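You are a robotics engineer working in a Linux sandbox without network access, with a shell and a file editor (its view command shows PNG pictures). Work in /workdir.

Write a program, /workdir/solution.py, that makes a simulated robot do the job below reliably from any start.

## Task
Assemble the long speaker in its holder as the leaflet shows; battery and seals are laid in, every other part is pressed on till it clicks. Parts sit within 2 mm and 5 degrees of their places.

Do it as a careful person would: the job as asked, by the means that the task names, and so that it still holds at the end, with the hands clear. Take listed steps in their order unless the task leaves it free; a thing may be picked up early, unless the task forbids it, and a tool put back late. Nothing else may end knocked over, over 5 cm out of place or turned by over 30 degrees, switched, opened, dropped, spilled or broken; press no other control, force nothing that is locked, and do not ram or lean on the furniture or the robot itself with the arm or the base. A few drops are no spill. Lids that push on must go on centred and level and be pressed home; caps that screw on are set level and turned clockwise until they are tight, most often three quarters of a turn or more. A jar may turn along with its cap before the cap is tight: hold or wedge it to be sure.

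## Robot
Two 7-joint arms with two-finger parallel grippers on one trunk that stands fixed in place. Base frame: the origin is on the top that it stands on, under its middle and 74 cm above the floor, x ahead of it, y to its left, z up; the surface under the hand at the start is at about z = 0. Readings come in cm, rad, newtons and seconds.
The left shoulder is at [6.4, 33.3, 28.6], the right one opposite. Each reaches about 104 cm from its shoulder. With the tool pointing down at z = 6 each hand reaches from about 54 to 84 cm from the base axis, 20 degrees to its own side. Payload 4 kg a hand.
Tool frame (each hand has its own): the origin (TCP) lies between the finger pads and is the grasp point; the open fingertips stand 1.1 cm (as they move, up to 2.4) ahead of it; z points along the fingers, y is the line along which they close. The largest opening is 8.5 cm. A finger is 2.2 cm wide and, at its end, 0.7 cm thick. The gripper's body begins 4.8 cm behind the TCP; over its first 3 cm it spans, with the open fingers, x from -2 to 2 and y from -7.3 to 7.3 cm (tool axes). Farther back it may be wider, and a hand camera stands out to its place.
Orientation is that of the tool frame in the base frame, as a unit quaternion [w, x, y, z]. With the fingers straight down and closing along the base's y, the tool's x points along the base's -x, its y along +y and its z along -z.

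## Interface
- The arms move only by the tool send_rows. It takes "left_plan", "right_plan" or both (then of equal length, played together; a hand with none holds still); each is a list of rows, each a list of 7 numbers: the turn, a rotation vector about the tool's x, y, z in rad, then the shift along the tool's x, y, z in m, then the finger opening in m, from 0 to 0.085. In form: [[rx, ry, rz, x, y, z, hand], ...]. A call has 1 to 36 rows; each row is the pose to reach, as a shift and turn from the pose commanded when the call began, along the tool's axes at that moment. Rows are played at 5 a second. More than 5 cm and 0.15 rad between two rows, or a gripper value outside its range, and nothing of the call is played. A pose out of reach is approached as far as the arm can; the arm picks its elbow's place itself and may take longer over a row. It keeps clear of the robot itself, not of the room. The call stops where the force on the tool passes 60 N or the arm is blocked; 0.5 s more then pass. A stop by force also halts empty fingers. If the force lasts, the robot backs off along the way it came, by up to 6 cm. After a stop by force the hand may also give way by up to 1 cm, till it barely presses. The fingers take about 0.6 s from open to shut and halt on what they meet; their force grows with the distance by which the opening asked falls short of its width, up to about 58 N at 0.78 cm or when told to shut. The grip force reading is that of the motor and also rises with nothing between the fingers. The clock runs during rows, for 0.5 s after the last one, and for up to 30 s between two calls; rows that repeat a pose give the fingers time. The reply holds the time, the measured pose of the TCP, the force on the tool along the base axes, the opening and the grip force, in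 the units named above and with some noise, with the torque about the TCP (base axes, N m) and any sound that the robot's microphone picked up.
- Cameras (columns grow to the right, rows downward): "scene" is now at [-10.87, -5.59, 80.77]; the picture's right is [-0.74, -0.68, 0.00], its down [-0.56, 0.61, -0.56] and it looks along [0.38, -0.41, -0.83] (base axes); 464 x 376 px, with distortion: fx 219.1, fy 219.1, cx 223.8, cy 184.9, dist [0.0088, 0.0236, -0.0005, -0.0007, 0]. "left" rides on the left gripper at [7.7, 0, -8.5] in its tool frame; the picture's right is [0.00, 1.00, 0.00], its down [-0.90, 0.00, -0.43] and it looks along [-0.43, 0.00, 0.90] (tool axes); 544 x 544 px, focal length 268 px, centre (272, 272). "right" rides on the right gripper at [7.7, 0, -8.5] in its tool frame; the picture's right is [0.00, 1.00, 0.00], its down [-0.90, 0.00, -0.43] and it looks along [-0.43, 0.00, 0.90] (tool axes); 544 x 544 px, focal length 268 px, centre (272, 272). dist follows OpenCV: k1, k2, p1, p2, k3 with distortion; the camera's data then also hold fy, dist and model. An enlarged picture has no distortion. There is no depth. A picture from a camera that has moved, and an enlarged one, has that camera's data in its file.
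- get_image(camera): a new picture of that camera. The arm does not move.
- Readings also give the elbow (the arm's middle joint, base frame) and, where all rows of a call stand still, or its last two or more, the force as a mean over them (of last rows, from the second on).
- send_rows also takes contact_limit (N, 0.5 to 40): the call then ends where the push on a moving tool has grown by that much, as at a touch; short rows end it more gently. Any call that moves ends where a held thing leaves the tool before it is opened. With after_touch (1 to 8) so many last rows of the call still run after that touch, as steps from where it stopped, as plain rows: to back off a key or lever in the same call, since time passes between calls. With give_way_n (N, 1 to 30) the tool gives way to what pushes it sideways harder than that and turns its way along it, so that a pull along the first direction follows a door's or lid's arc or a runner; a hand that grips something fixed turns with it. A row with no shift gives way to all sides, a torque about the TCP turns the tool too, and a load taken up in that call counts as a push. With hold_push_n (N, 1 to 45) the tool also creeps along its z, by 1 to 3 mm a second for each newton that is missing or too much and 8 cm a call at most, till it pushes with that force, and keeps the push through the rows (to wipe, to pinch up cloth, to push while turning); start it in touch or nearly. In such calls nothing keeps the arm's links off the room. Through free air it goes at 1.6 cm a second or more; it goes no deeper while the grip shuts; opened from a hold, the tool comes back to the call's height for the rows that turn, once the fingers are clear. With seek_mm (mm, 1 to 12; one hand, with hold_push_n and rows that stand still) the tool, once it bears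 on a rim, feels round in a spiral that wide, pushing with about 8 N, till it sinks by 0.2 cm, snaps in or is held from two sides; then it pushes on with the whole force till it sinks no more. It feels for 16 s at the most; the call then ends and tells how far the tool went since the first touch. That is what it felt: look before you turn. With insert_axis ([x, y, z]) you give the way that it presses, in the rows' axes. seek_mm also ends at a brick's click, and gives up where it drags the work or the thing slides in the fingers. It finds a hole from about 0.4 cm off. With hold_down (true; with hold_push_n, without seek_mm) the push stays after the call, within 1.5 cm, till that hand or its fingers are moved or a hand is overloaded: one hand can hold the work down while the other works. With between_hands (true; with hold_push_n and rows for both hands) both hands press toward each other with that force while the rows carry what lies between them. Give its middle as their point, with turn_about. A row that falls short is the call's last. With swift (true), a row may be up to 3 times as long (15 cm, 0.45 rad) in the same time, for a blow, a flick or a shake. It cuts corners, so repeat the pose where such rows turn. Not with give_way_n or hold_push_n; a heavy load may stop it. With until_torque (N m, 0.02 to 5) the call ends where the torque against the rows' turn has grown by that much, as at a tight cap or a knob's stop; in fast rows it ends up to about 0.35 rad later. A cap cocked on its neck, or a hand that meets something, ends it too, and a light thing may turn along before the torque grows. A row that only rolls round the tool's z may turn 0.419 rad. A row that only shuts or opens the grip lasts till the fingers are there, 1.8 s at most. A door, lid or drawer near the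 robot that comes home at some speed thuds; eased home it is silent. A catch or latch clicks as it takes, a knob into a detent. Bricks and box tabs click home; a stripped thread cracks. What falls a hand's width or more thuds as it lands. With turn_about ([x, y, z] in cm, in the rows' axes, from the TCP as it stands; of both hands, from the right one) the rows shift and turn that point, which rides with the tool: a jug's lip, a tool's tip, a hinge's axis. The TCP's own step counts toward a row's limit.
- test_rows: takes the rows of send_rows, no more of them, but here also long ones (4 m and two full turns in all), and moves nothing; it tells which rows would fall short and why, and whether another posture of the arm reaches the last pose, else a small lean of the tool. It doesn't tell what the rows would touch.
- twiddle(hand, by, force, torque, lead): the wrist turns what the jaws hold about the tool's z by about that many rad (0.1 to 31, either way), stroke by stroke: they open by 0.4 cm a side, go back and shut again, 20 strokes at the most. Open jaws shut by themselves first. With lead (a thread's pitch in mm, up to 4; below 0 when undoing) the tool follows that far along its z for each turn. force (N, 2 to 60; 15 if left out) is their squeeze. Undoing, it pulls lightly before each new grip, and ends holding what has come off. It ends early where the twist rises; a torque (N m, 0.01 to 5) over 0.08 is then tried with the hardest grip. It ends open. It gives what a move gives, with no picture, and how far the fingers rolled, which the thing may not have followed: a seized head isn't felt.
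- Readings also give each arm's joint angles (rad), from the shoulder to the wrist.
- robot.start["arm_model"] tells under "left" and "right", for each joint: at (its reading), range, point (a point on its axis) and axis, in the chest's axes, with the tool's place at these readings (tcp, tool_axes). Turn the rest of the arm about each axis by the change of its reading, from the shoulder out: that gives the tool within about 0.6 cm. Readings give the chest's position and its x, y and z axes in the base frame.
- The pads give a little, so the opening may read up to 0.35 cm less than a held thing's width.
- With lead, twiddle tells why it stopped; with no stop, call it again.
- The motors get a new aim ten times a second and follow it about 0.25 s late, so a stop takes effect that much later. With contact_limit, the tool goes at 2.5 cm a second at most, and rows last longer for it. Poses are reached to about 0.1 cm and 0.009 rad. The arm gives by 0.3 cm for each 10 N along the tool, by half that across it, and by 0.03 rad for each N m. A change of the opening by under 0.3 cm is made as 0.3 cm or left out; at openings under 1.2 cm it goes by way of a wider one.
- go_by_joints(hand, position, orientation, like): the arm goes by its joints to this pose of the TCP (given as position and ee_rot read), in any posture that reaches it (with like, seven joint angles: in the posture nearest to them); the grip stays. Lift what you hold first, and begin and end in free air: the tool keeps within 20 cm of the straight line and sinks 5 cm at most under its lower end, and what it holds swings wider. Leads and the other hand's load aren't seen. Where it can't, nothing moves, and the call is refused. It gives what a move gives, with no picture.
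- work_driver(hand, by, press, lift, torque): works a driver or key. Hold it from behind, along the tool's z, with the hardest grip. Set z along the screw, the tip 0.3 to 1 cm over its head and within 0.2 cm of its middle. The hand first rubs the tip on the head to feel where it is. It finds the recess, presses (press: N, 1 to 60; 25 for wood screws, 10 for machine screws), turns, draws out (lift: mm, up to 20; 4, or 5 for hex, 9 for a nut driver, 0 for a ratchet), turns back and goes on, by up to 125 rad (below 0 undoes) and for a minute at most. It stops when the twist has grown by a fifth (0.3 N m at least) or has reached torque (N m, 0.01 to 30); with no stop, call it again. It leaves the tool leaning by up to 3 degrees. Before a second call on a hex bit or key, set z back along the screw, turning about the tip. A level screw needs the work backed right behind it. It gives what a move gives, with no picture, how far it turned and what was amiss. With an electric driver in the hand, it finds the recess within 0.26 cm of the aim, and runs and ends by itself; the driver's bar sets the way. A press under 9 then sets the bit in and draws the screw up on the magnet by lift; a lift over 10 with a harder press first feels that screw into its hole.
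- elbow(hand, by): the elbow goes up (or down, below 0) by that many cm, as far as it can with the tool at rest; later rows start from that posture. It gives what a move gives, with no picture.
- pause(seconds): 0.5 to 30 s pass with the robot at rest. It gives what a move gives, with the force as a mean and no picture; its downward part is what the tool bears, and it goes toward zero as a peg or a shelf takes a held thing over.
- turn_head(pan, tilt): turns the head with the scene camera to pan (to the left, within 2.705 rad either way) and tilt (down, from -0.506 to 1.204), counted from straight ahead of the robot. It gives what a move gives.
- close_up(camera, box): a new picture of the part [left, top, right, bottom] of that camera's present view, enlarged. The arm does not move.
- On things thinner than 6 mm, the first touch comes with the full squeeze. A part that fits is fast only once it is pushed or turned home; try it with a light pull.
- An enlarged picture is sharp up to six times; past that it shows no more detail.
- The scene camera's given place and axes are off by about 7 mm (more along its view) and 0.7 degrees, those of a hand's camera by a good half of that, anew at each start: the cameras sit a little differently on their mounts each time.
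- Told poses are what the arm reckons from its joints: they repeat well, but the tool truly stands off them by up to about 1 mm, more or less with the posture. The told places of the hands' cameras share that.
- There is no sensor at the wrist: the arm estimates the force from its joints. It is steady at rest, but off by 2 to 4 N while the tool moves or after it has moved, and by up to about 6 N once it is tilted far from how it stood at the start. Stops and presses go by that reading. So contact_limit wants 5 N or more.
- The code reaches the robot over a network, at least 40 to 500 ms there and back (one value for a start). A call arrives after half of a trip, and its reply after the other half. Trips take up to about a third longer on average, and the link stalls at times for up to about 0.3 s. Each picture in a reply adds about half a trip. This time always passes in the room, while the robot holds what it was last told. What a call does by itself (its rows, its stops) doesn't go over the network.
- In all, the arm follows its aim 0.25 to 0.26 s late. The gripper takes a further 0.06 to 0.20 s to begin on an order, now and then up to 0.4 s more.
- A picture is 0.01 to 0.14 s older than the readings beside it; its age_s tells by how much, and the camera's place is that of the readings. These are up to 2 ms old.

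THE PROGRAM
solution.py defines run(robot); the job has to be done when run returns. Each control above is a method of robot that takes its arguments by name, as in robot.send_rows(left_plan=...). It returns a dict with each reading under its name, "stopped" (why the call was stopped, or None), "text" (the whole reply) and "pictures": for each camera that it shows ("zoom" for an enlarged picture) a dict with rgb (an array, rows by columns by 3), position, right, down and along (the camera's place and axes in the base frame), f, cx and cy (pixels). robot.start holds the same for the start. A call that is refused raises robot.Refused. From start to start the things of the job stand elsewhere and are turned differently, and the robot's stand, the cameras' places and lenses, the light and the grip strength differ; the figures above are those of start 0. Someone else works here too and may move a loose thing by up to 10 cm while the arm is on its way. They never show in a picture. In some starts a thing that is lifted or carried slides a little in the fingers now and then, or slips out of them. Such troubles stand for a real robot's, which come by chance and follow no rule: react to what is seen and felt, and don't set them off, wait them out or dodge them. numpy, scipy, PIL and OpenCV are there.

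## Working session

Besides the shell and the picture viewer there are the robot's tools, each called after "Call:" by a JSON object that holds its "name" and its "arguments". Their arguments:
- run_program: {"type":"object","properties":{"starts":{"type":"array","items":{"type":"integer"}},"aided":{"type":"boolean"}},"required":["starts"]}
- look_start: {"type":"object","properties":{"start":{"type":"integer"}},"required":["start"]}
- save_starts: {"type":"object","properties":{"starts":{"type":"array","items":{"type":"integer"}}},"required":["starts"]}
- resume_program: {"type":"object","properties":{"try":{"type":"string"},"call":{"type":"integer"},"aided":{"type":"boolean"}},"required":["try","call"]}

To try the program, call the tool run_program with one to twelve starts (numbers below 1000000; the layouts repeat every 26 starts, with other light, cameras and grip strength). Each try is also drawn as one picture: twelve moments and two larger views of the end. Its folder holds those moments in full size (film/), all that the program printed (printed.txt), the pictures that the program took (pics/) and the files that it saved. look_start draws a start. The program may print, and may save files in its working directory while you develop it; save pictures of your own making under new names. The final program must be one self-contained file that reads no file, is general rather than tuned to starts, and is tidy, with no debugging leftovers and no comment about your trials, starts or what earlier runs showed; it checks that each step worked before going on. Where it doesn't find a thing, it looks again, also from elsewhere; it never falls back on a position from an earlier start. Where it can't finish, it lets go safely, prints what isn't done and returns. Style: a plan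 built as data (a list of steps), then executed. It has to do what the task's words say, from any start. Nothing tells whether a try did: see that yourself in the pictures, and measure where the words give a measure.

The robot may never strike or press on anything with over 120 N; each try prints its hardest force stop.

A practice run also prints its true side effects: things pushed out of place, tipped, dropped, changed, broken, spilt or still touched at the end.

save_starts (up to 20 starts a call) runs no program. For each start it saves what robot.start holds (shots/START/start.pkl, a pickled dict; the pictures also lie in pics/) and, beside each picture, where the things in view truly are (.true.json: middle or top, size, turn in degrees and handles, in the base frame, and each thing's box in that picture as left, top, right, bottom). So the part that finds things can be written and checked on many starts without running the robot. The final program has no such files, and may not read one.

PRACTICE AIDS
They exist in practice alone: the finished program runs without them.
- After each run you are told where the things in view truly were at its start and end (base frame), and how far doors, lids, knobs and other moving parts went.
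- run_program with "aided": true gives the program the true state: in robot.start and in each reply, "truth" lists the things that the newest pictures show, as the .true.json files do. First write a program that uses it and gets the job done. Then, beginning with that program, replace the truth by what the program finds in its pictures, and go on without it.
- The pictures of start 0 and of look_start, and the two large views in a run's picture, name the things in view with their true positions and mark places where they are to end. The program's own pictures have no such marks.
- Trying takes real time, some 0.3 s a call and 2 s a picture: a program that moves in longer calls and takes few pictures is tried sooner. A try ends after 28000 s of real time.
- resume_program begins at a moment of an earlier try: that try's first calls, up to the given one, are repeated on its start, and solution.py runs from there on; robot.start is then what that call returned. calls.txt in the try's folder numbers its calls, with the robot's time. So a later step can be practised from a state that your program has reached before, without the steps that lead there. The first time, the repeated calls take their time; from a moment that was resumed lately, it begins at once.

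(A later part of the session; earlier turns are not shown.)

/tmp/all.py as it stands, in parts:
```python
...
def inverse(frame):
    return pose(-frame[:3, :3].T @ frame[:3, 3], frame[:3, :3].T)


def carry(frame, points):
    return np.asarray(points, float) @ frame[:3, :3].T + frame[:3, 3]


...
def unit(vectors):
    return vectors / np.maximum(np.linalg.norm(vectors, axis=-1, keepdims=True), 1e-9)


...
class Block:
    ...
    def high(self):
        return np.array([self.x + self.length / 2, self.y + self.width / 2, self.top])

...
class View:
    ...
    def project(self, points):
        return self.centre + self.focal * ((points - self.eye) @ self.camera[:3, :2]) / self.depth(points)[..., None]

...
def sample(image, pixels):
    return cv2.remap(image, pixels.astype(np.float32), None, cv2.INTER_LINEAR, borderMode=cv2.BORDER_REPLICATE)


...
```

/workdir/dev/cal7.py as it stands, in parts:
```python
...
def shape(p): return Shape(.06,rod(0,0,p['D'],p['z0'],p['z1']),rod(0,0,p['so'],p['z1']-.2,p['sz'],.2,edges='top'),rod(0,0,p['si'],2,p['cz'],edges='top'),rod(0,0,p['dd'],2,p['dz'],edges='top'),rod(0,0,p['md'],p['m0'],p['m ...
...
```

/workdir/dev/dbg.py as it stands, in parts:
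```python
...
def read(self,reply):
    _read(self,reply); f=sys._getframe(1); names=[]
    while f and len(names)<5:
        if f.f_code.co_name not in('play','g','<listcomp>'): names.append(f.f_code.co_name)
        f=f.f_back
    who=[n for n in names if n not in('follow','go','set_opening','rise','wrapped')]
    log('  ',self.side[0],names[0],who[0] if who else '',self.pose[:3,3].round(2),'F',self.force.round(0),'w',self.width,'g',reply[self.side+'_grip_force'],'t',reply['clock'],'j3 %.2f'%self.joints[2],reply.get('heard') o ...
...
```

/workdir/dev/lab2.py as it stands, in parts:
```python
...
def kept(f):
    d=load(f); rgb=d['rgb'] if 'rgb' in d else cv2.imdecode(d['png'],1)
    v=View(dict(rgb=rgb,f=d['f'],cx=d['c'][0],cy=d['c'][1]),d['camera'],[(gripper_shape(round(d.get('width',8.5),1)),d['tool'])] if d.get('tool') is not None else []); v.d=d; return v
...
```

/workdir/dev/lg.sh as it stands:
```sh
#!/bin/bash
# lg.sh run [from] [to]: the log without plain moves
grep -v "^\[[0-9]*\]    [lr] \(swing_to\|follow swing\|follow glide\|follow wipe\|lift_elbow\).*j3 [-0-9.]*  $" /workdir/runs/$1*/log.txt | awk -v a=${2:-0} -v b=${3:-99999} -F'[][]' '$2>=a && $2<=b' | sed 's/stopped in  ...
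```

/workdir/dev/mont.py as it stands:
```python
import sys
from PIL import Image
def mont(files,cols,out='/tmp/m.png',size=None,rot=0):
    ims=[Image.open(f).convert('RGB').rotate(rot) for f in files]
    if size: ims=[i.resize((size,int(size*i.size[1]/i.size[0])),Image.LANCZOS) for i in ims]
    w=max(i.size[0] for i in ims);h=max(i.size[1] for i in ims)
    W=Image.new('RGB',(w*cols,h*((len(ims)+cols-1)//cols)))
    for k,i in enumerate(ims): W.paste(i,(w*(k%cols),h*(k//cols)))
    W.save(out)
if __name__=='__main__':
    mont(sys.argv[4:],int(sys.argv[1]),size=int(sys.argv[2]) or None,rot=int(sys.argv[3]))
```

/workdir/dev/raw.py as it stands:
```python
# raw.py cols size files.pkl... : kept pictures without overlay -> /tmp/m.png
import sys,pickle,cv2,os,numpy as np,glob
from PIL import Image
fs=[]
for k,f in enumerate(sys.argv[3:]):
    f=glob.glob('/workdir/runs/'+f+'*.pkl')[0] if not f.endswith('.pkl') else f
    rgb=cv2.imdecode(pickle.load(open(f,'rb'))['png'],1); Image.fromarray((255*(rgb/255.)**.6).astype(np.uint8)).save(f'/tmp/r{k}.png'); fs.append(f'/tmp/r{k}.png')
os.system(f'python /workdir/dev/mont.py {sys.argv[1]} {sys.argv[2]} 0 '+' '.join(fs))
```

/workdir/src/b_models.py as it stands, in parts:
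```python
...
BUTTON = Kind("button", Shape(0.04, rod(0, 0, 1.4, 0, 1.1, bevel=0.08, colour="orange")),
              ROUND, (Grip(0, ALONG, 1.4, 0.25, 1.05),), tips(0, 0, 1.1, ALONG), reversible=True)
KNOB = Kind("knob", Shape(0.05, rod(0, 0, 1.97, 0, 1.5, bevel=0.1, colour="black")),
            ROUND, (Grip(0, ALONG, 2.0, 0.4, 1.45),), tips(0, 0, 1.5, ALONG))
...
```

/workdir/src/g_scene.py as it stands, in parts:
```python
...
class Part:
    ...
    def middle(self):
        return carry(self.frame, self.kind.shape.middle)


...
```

```bash
cd /workdir && W=185 dev/lg.sh 047_start37 30 140 | grep -v "seen\|RECOG\|choose took\|FIT\|sight_held\|align\|take \[" | tail -32; grep "^\[1[12][0-9]\]\|^\[130" runs/047_start37/log.txt | tail -14 | cut -c1-200; echo; W=175 dev/lg.sh 047_start34 30 400 | grep -v "seen\|RECOG\| [rl] follow\| [rl] set_op\|choose took\|FIT\|sight_held\|align"
```

```text
[56] TURN knob 1 knob [ 40.9 -51.9 1. ] tilt 90 right lean -10 w 2.0 low 0.05 gcost 0.5 cost 7.5 close [1. 0. 0.] -> spot [ 40.7 -52.2 0.2] tilt 12
[60] IDENT 030_identify_knob match 0.71 at [ 41.11 -51.81 0.98] up [ 0.99 -0.15 0. ] tilt 90 5s
[64] r follow turning [ 41.16 -51.09 4.15] F [-1. -1. -2.] w 1.96 g 18.1 t 148.6 j3 -0.04 
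[64] LAY_DOWN [ 40.7 -52.2 0.2] tilt 12
[70] r follow lay_down [ 40.47 -53.45 2.88] F [3. 0. 2.] w 1.96 g 17.6 t 159.9 j3 0.04 
[71] r follow lay_down [ 40.53 -53.47 2.08] F [ 3. -0. 4.] w 1.96 g 17.8 t 162.4 j3 0.05 TOUCH
[72] r set_opening lay_down [ 40.53 -53.48 2.12] F [4. 0. 4.] w 2.96 g 0.1 t 163.9 j3 0.05 
[73] r follow lay_down [ 40.49 -53.54 6.75] F [ 4. -1. -0.] w 2.96 g 0.1 t 165.7 j3 0.07 
[81] ROUND 031_round right [ 37. -54. 38.]
[82] IDENT 034_identify_knob match 0.72 at [ 40.69 -52.17 0.75] up [-0. -0. 1.] tilt 0 4s
[82] TURN knob 2 knob [ 40.7 -52.2 0.7] tilt 180 right lean -20 w 2.0 low 0.38 gcost 0.0 cost 31.0 close [-0.94 -0.34 -0. ] -> spot [ 40.8 -52.8 1.4] tilt 92
[86] IDENT 036_identify_knob match 0.74 at [ 40.86 -52.03 0.75] up [-0. 0. -1.] tilt 180 5s
[90] r follow turning [ 41.05 -52.51 4.54] F [ 0. 0. -2.] w 1.99 g 18.3 t 215.2 j3 -0.03 
[90] LAY_DOWN [ 40.8 -52.8 1.4] tilt 92
[94] r follow lay_down [ 40.91 -54.27 2.82] F [4. 1. 2.] w 1.92 g 18.1 t 232.3 j3 0.19 
[95] r follow lay_down [ 40.91 -54.3 1.89] F [3. 2. 3.] w 1.92 g 18.1 t 235.2 j3 0.19 TOUCH
[96] r set_opening lay_down [ 40.92 -54.3 1.89] F [2. 2. 3.] w 2.96 g 0.0 t 236.6 j3 0.19 
[97] r follow lay_down [ 40.95 -54.3 6.46] F [ 2. -0. -1.] w 2.96 g 0.1 t 238.5 j3 0.21 
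[105] ROUND 037_round right [ 37. -54. 38.]
[106] IDENT 040_identify_knob match 0.51 at [ 40.69 -52.43 0.75] up [ 0. -0. 1.] tilt 0 4s
[107] IDENT 042_identify_knob match 0.43 at [ 32.51 -49.06 2.85] up [0.95 0.24 0.18] tilt 80 6s
[108] IDENT 044_identify_knob match 0.43 at [ 32.51 -49.05 2.84] up [ 0.96 -0.24 -0.16] tilt 99 6s
[109] IDENT 046_identify_knob match 0.35 at [ 53.73 -62.28 1.13] up [ 0.95 -0.23 -0.23] tilt 103 4s
[110] IDENT 048_identify_knob match 0.35 at [ 27.55 -33.04 2.9 ] up [0.86 0.43 0.28] tilt 74 7s
[110] TURN knob 3 knob [ 40.7 -52.4 0.7] tilt 180 right lean -20 w 2.0 low 0.38 gcost 0.0 cost 31.0 close [-0.74 0.68 -0. ] -> spot [ 40.8 -52.8 1.4] tilt 92
[114] IDENT 050_identify_knob match 0.66 at [ 41.02 -52.16 0.98] up [0.89 0.45 0. ] tilt 90 5s
[116] TROUBLE the fingers meet something
[116] RECOVER 
[117] r set_opening free_hand [ 40.39 -49.95 4.42] F [-0. -3. 2.] w 3.08 g 0.1 t 313.9 j3 0.07 
[118] r follow free_hand [ 40.39 -49.96 8.92] F [-1. -2. -2.] w 3.04 g 0.0 t 316.8 j3 0.07 
[120] REFUSED go_by_joints it found no way there; nothing moved
[130] TROUBLE there is no way for the right hand
[118]    r follow free_hand [ 40.39 -49.96   8.92] F [-1. -2. -2.] w 3.04 g 0.0 t 316.8 j3 0.07  
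[119]    r follow swing [ 40.41 -50.05  14.9 ] F [-0. -3. -2.] w 8.51 g 0.0 t 321.2 j3 0.09  
[120] REFUSED go_by_joints it found no way there; nothing moved
[121]    r follow glide [ 38.4  -30.89  16.33] F [-0. -2. -3.] w 8.51 g 0.1 t 326.0 j3 0.31  
[122]    r follow glide [35.95 -8.07 19.89] F [-1. -3. -1.] w 8.51 g 0.0 t 329.5 j3 0.03  
[123]    r follow glide [36.   -8.09 19.93] F [ 2. -1. -0.] w 8.51 g 0.1 t 333.1 j3 0.28  
[124]    r follow glide [36.06 -7.97 18.93] F [ 0. -0. -2.] w 8.51 g 0.0 t 337.0 j3 1.07  
[125]    r lift_elbow lift_elbow [36.05 -7.96 18.95] F [ 0.  1. -2.] w 8.51 g 0.2 t 338.5 j3 0.94  
[126]    r follow glide [ 36.13 -17.98  14.94] F [ 0. -0.  0.] w 8.51 g 0.0 t 342.1 j3 1.06  
[127]    r lift_elbow lift_elbow [ 36.14 -17.95  14.97] F [ 1. -2. -1.] w 8.51 g 0.1 t 344.1 j3 0.58  
[128]    r follow glide [ 36.44 -41.93  14.93] F [-1. -0. -1.] w 8.51 g 0.1 t 347.5 j3 1.36  
[129]    r lift_elbow lift_elbow [ 36.43 -41.9   14.94] F [-1. -1. -0.] w 8.51 g 0.0 t 348.7 j3 1.32  
[130]    r follow glide [ 36.52 -53.74  35.44] F [-0. -1. -2.] w 8.51 g 0.1 t 352.6 j3 2.13  
[130] TROUBLE there is no way for the right hand

[33] IDENT 021_identify_knob match 0.67 at [ 2.52 -11.1 0.75] up [ 0. -0. 1.] tilt 0 6s
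[37] LAY_DOWN [ -4.4 -50.1 1.4] tilt 92
[56] ROUND 022_round right [ -0. -59. 38.]
[57] IDENT 025_identify_knob match 0.61 at [ -5.05 -50.56 0.99] up [ 0.97 -0.23 0. ] tilt 90 4s
[57] TURN knob 1 knob [ -5.1 -50.6 1. ] tilt 90 right lean -10 w 2.0 low 0.05 gcost 0.9 cost 13.2 close [-0.01 1. 0. ] -> spot [ -5. -50.1 0.2] tilt 12
[63] IDENT 027_identify_knob match 0.61 at [ -5.11 -50.54 0.98] up [ 0.99 0.14 -0. ] tilt 90 5s
[67] LAY_DOWN [ -5. -50.1 0.2] tilt 12
[86] ROUND 028_round right [ -0. -59. 38.]
[87] IDENT 031_identify_knob match 0.78 at [ -4.88 -50.13 0.75] up [0. 0. 1.] tilt 0 4s
[87] TURN knob 2 knob [ -4.9 -50.1 0.8] tilt 180 right lean -20 w 2.0 low 0.39 gcost 0.0 cost 31.2 close [-0.83 -0.55 0. ] -> spot [ -4.4 -50.1 1.4] tilt 92
[93] IDENT 033_identify_knob match 0.77 at [ -5.03 -50.1 0.75] up [ 0. -0. -1.] tilt 180 5s
[97] LAY_DOWN [ -4.4 -50.1 1.4] tilt 92
[114] ROUND 034_round right [ -0. -59. 38.]
[115] IDENT 037_identify_knob match 0.72 at [ -5.2 -49.83 1.01] up [ 0.97 -0.25 0.03] tilt 88 4s
[115] TURN knob 3 knob [ -5.2 -49.8 1. ] tilt 88 right lean -10 w 2.1 low 0.05 gcost 1.3 cost 13.8 close [-0.28 0.96 -0. ] -> spot [ -5. -50.3 0.3] tilt 18
[121] IDENT 039_identify_knob match 0.64 at [ -5.22 -49.78 0.98] up [0.99 0.17 0. ] tilt 90 5s
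[125] LAY_DOWN [ -5. -50.3 0.3] tilt 18
[144] ROUND 040_round right [ -0. -59. 38.]
[145] IDENT 043_identify_knob match 0.73 at [ -4.91 -50.04 0.75] up [-0. 0. 1.] tilt 0 4s
[145] TURN button 0 button [ 17.3 -36.1 0.6] tilt 180 right lean -25 w 1.4 low 0.05 gcost 0.9 cost 29.7 close [-0.5 -0.87 0. ] -> spot [ 38.7 -45.5 0.7] tilt 87
[151] IDENT 045_identify_button match 0.79 at [ 17.24 -36.18 0.55] up [-0. 0. -1.] tilt 180 5s
[155] LAY_DOWN [ 38.7 -45.5 0.7] tilt 87
[171] ROUND 046_round right [ 32. -41. 38.]
[172] IDENT 049_identify_button match 0.69 at [ 38.63 -46.06 0.7 ] up [ 1. 0. -0.] tilt 90 4s
[172] TURN button 1 button [ 38.6 -46.1 0.7] tilt 90 right lean -10 w 1.4 low 0.05 gcost 0.8 cost 7.8 close [-0.96 -0.26 0. ] -> spot [ 38.8 -45.9 0.1] tilt 12
[176] IDENT 051_identify_button match 0.79 at [ 38.69 -45.98 0.7 ] up [ 1. -0.02 -0. ] tilt 90 4s
[180] LAY_DOWN [ 38.8 -45.9 0.1] tilt 12
[198] ROUND 052_round right [ 32. -41. 38.]
[199] IDENT 055_identify_button match 0.74 at [ 38.77 -45.7 0.55] up [ 0. 0. -1.] tilt 180 4s
[199] TURN button 2 button [ 38.8 -45.7 0.6] tilt 180 right lean -20 w 1.4 low 0.05 gcost 0.0 cost 33.4 close [ 0.54 -0.84 -0. ] -> spot [ 38.7 -45.5 1.4] tilt 92
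[203] IDENT 057_identify_button match 0.80 at [ 38.7 -45.92 0.58] up [-0.05 0. -1. ] tilt 177 5s
[207] LAY_DOWN [ 38.7 -45.5 1.4] tilt 92
[223] ROUND 058_round right [ 32. -41. 38.]
[224] IDENT 061_identify_button match 0.70 at [ 38.14 -45.84 0.7 ] up [ 0.99 0.12 -0. ] tilt 90 4s
[224] TURN button 3 button [ 38.1 -45.8 0.7] tilt 90 right lean -10 w 1.4 low 0.05 gcost 0.8 cost 7.8 close [-0.96 -0.28 -0. ] -> spot [ 38.8 -45.9 0.1] tilt 12
[228] IDENT 063_identify_button match 0.69 at [ 38.19 -45.91 0.7 ] up [ 1. -0.05 -0. ] tilt 90 5s
[232] LAY_DOWN [ 38.8 -45.9 0.1] tilt 12
[250] ROUND 064_round right [ 28. -48. 38.]
[251] IDENT 067_identify_button match 0.82 at [ 38.71 -45.81 0.55] up [ 0. -0. 1.] tilt 0 4s
```

```bash
cd /workdir && python dev/raw.py 5 320 $(grep -h IDENT runs/047_start37/log.txt | awk '{print "047_start37/"$3}' | sed -n '1p;3p;5p;11p') 047_start34/0{21,27,33,39,45,51,57,63,25,31,37,43,49,55,61,67}
```

```text
(no output)
```

View /tmp/m.png

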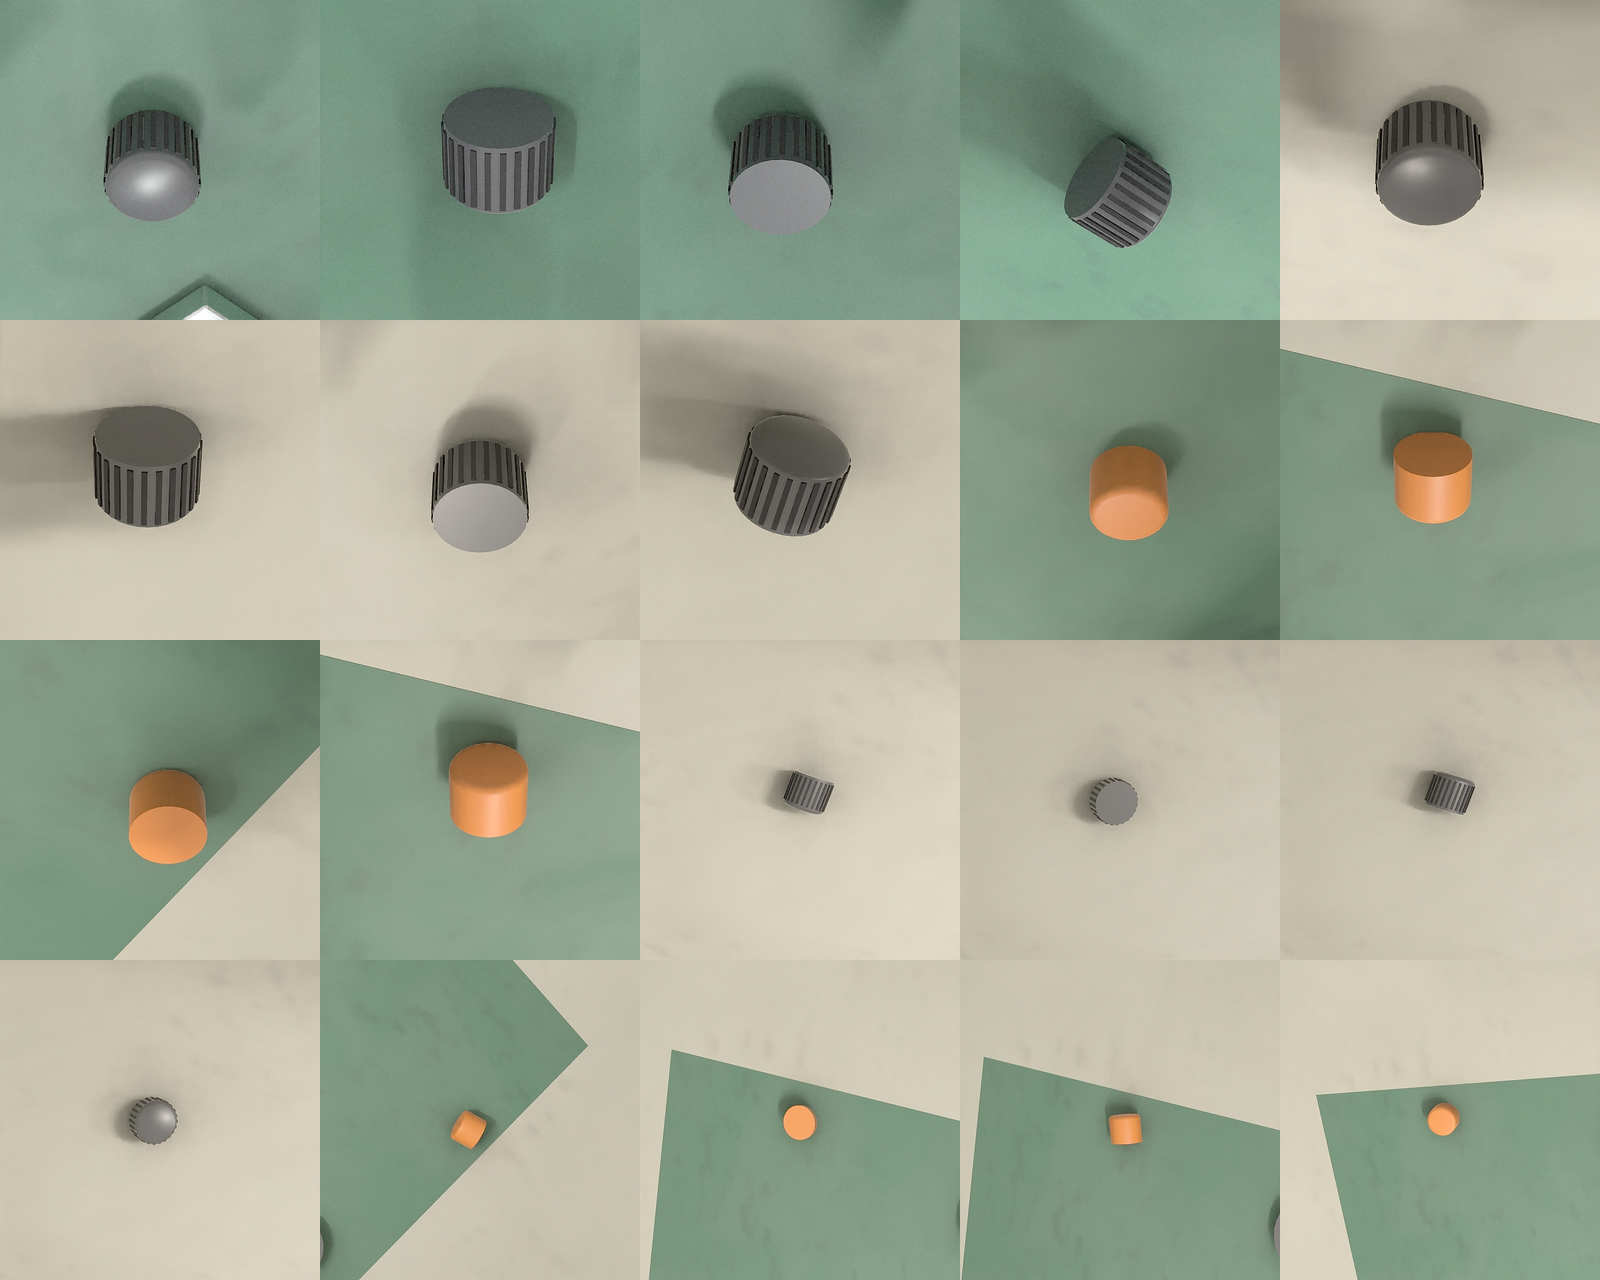

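```bash
cd /workdir && cat > dev/t27.py <<'EOF'
# which end of knob / button is seen
exec(open('/workdir/dev/lab2.py').read())
flat=['047_start37/030','047_start37/036','047_start37/050','047_start34/027','047_start34/033','047_start34/051','047_start34/057','046_start40/070','046_start40/077','046_start40/079']
dome=['047_start34/021','047_start34/039','047_start34/045','047_start34/063','046_start40/068','046_start40/052','046_start40/054','046_start39/078']
files=[(glob.glob(f'runs/{n}_*.pkl')[0],'flat') for n in flat]+[(glob.glob(f'runs/{n}_*.pkl')[0],'dome') for n in dome]+[(f,'dome') for f in sorted(glob.glob('runs/04[0-6]*/*inspect_knob.pkl')+glob.glob('runs/04[0-6]*/*inspect_button.pkl'))]
def features(view,shape,frame):
    eye=carry(inverse(frame),view.eye); top=eye[2]>shape.middle[2]; R=shape.high[0]
    ang=np.linspace(0,2*np.pi,96,endpoint=False); out=[]
    def ring(r):
        P=carry(frame,np.c_[r*np.cos(ang),r*np.sin(ang),np.full(96,shape.high[2]*top)])
        return sample(view.tone,view.project(P[None]))[0].reshape(16,6,3).mean(1)
    for a,b in ((.3,.1),(.3,.14),(.25,.08),(.35,.18)):
        d=np.linalg.norm(ring(R-a)-ring(R-b),axis=1); out+=[np.percentile(d,50),np.percentile(d,75)]
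    return np.array(out)*1000, abs(unit(eye-shape.middle)[2])
for f,lab in files:
    v=kept(f); k=KNOB if 'knob' in f else BUTTON
    if v.d['match']<.4: continue
    o,c=features(v,k.shape,v.d['frame']); print(lab,f[5:-4].ljust(34),o.round().astype(int),'cos %.2f'%c)
EOF
python dev/t27.py
```

```text
flat 047_start37/030_identify_knob      [22 31 18 34 25 53 18 29] cos 0.59
flat 047_start37/036_identify_knob      [14 21 13 17 13 24 17 23] cos 0.75
flat 047_start37/050_identify_knob      [ 52  98  30  50  57 162  31  46] cos 0.44
flat 047_start34/027_identify_knob      [18 20 13 22 13 37 17 18] cos 0.61
flat 047_start34/033_identify_knob      [38 44 32 36 31 41 27 39] cos 0.75
flat 047_start34/051_identify_button    [26 31 20 29 19 30 15 24] cos 0.60
flat 047_start34/057_identify_button    [37 69 34 58 29 58 45 59] cos 0.78
flat 046_start40/070_identify_button    [23 36 21 27 19 47 17 22] cos 0.57
flat 046_start40/077_identify_button    [23 46 17 39 17 29 22 42] cos 0.90
flat 046_start40/079_identify_button    [11 44 10 34 13 33 12 37] cos 0.95
dome 047_start34/021_identify_knob      [ 86 251  51 254 132 229  46 257] cos 0.77
dome 047_start34/039_identify_knob      [133 325  61 177 229 402  41 111] cos 0.59
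dome 047_start34/045_identify_button    [183 314  53 105 266 408  51  62] cos 0.68
dome 047_start34/063_identify_button    [ 81 110  40  61  95 101  37  54] cos 0.59
dome 046_start40/068_identify_button    [116 236  73 134 197 286  52  98] cos 0.45
dome 046_start40/052_identify_button    [304 473 208 276 234 424 103 251] cos 0.55
dome 046_start40/054_identify_button    [249 513 145 404 277 505  84 288] cos 0.38
dome 046_start39/078_identify_knob      [128 255  48 170 287 393  42 131] cos 0.73
dome 040_start31/027_inspect_button     [105 149  37  52 104 220  20  36] cos 0.82
dome 040_start31/031_inspect_knob       [101 122  42  98 124 214  35  96] cos 0.80
dome 044_start33/070_inspect_button     [ 98 138  50  75 128 197  45  62] cos 0.89
dome 044_start33/074_inspect_knob       [ 32 141  30 121  70 187  42  70] cos 0.89
dome 045_start39/073_inspect_button     [ 57  78  27  54  61 105  24  29] cos 0.88
dome 045_start39/077_inspect_knob       [ 91 161  50  94 141 324  53  72] cos 0.91
dome 046_start39/071_inspect_knob       [ 31  56  16  35  70 130  30  84] cos 0.91
dome 046_start40/037_inspect_button     [ 85 116  40  65  96 174  30  38] cos 0.90
```

```bash
cd /workdir && ls && wc -l src/*.py
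```

```text
__pycache__
dev
pics
runs
shots
solution.py
src
src_old
src_v1
start0
   263 src/a_geom.py
   215 src/b_models.py
   185 src/c_vision.py
   220 src/d_arms.py
   284 src/e_room.py
   118 src/f_survey.py
   113 src/f_tumbled.py
   147 src/g_scene.py
   567 src/h_job.py
  2112 total
```

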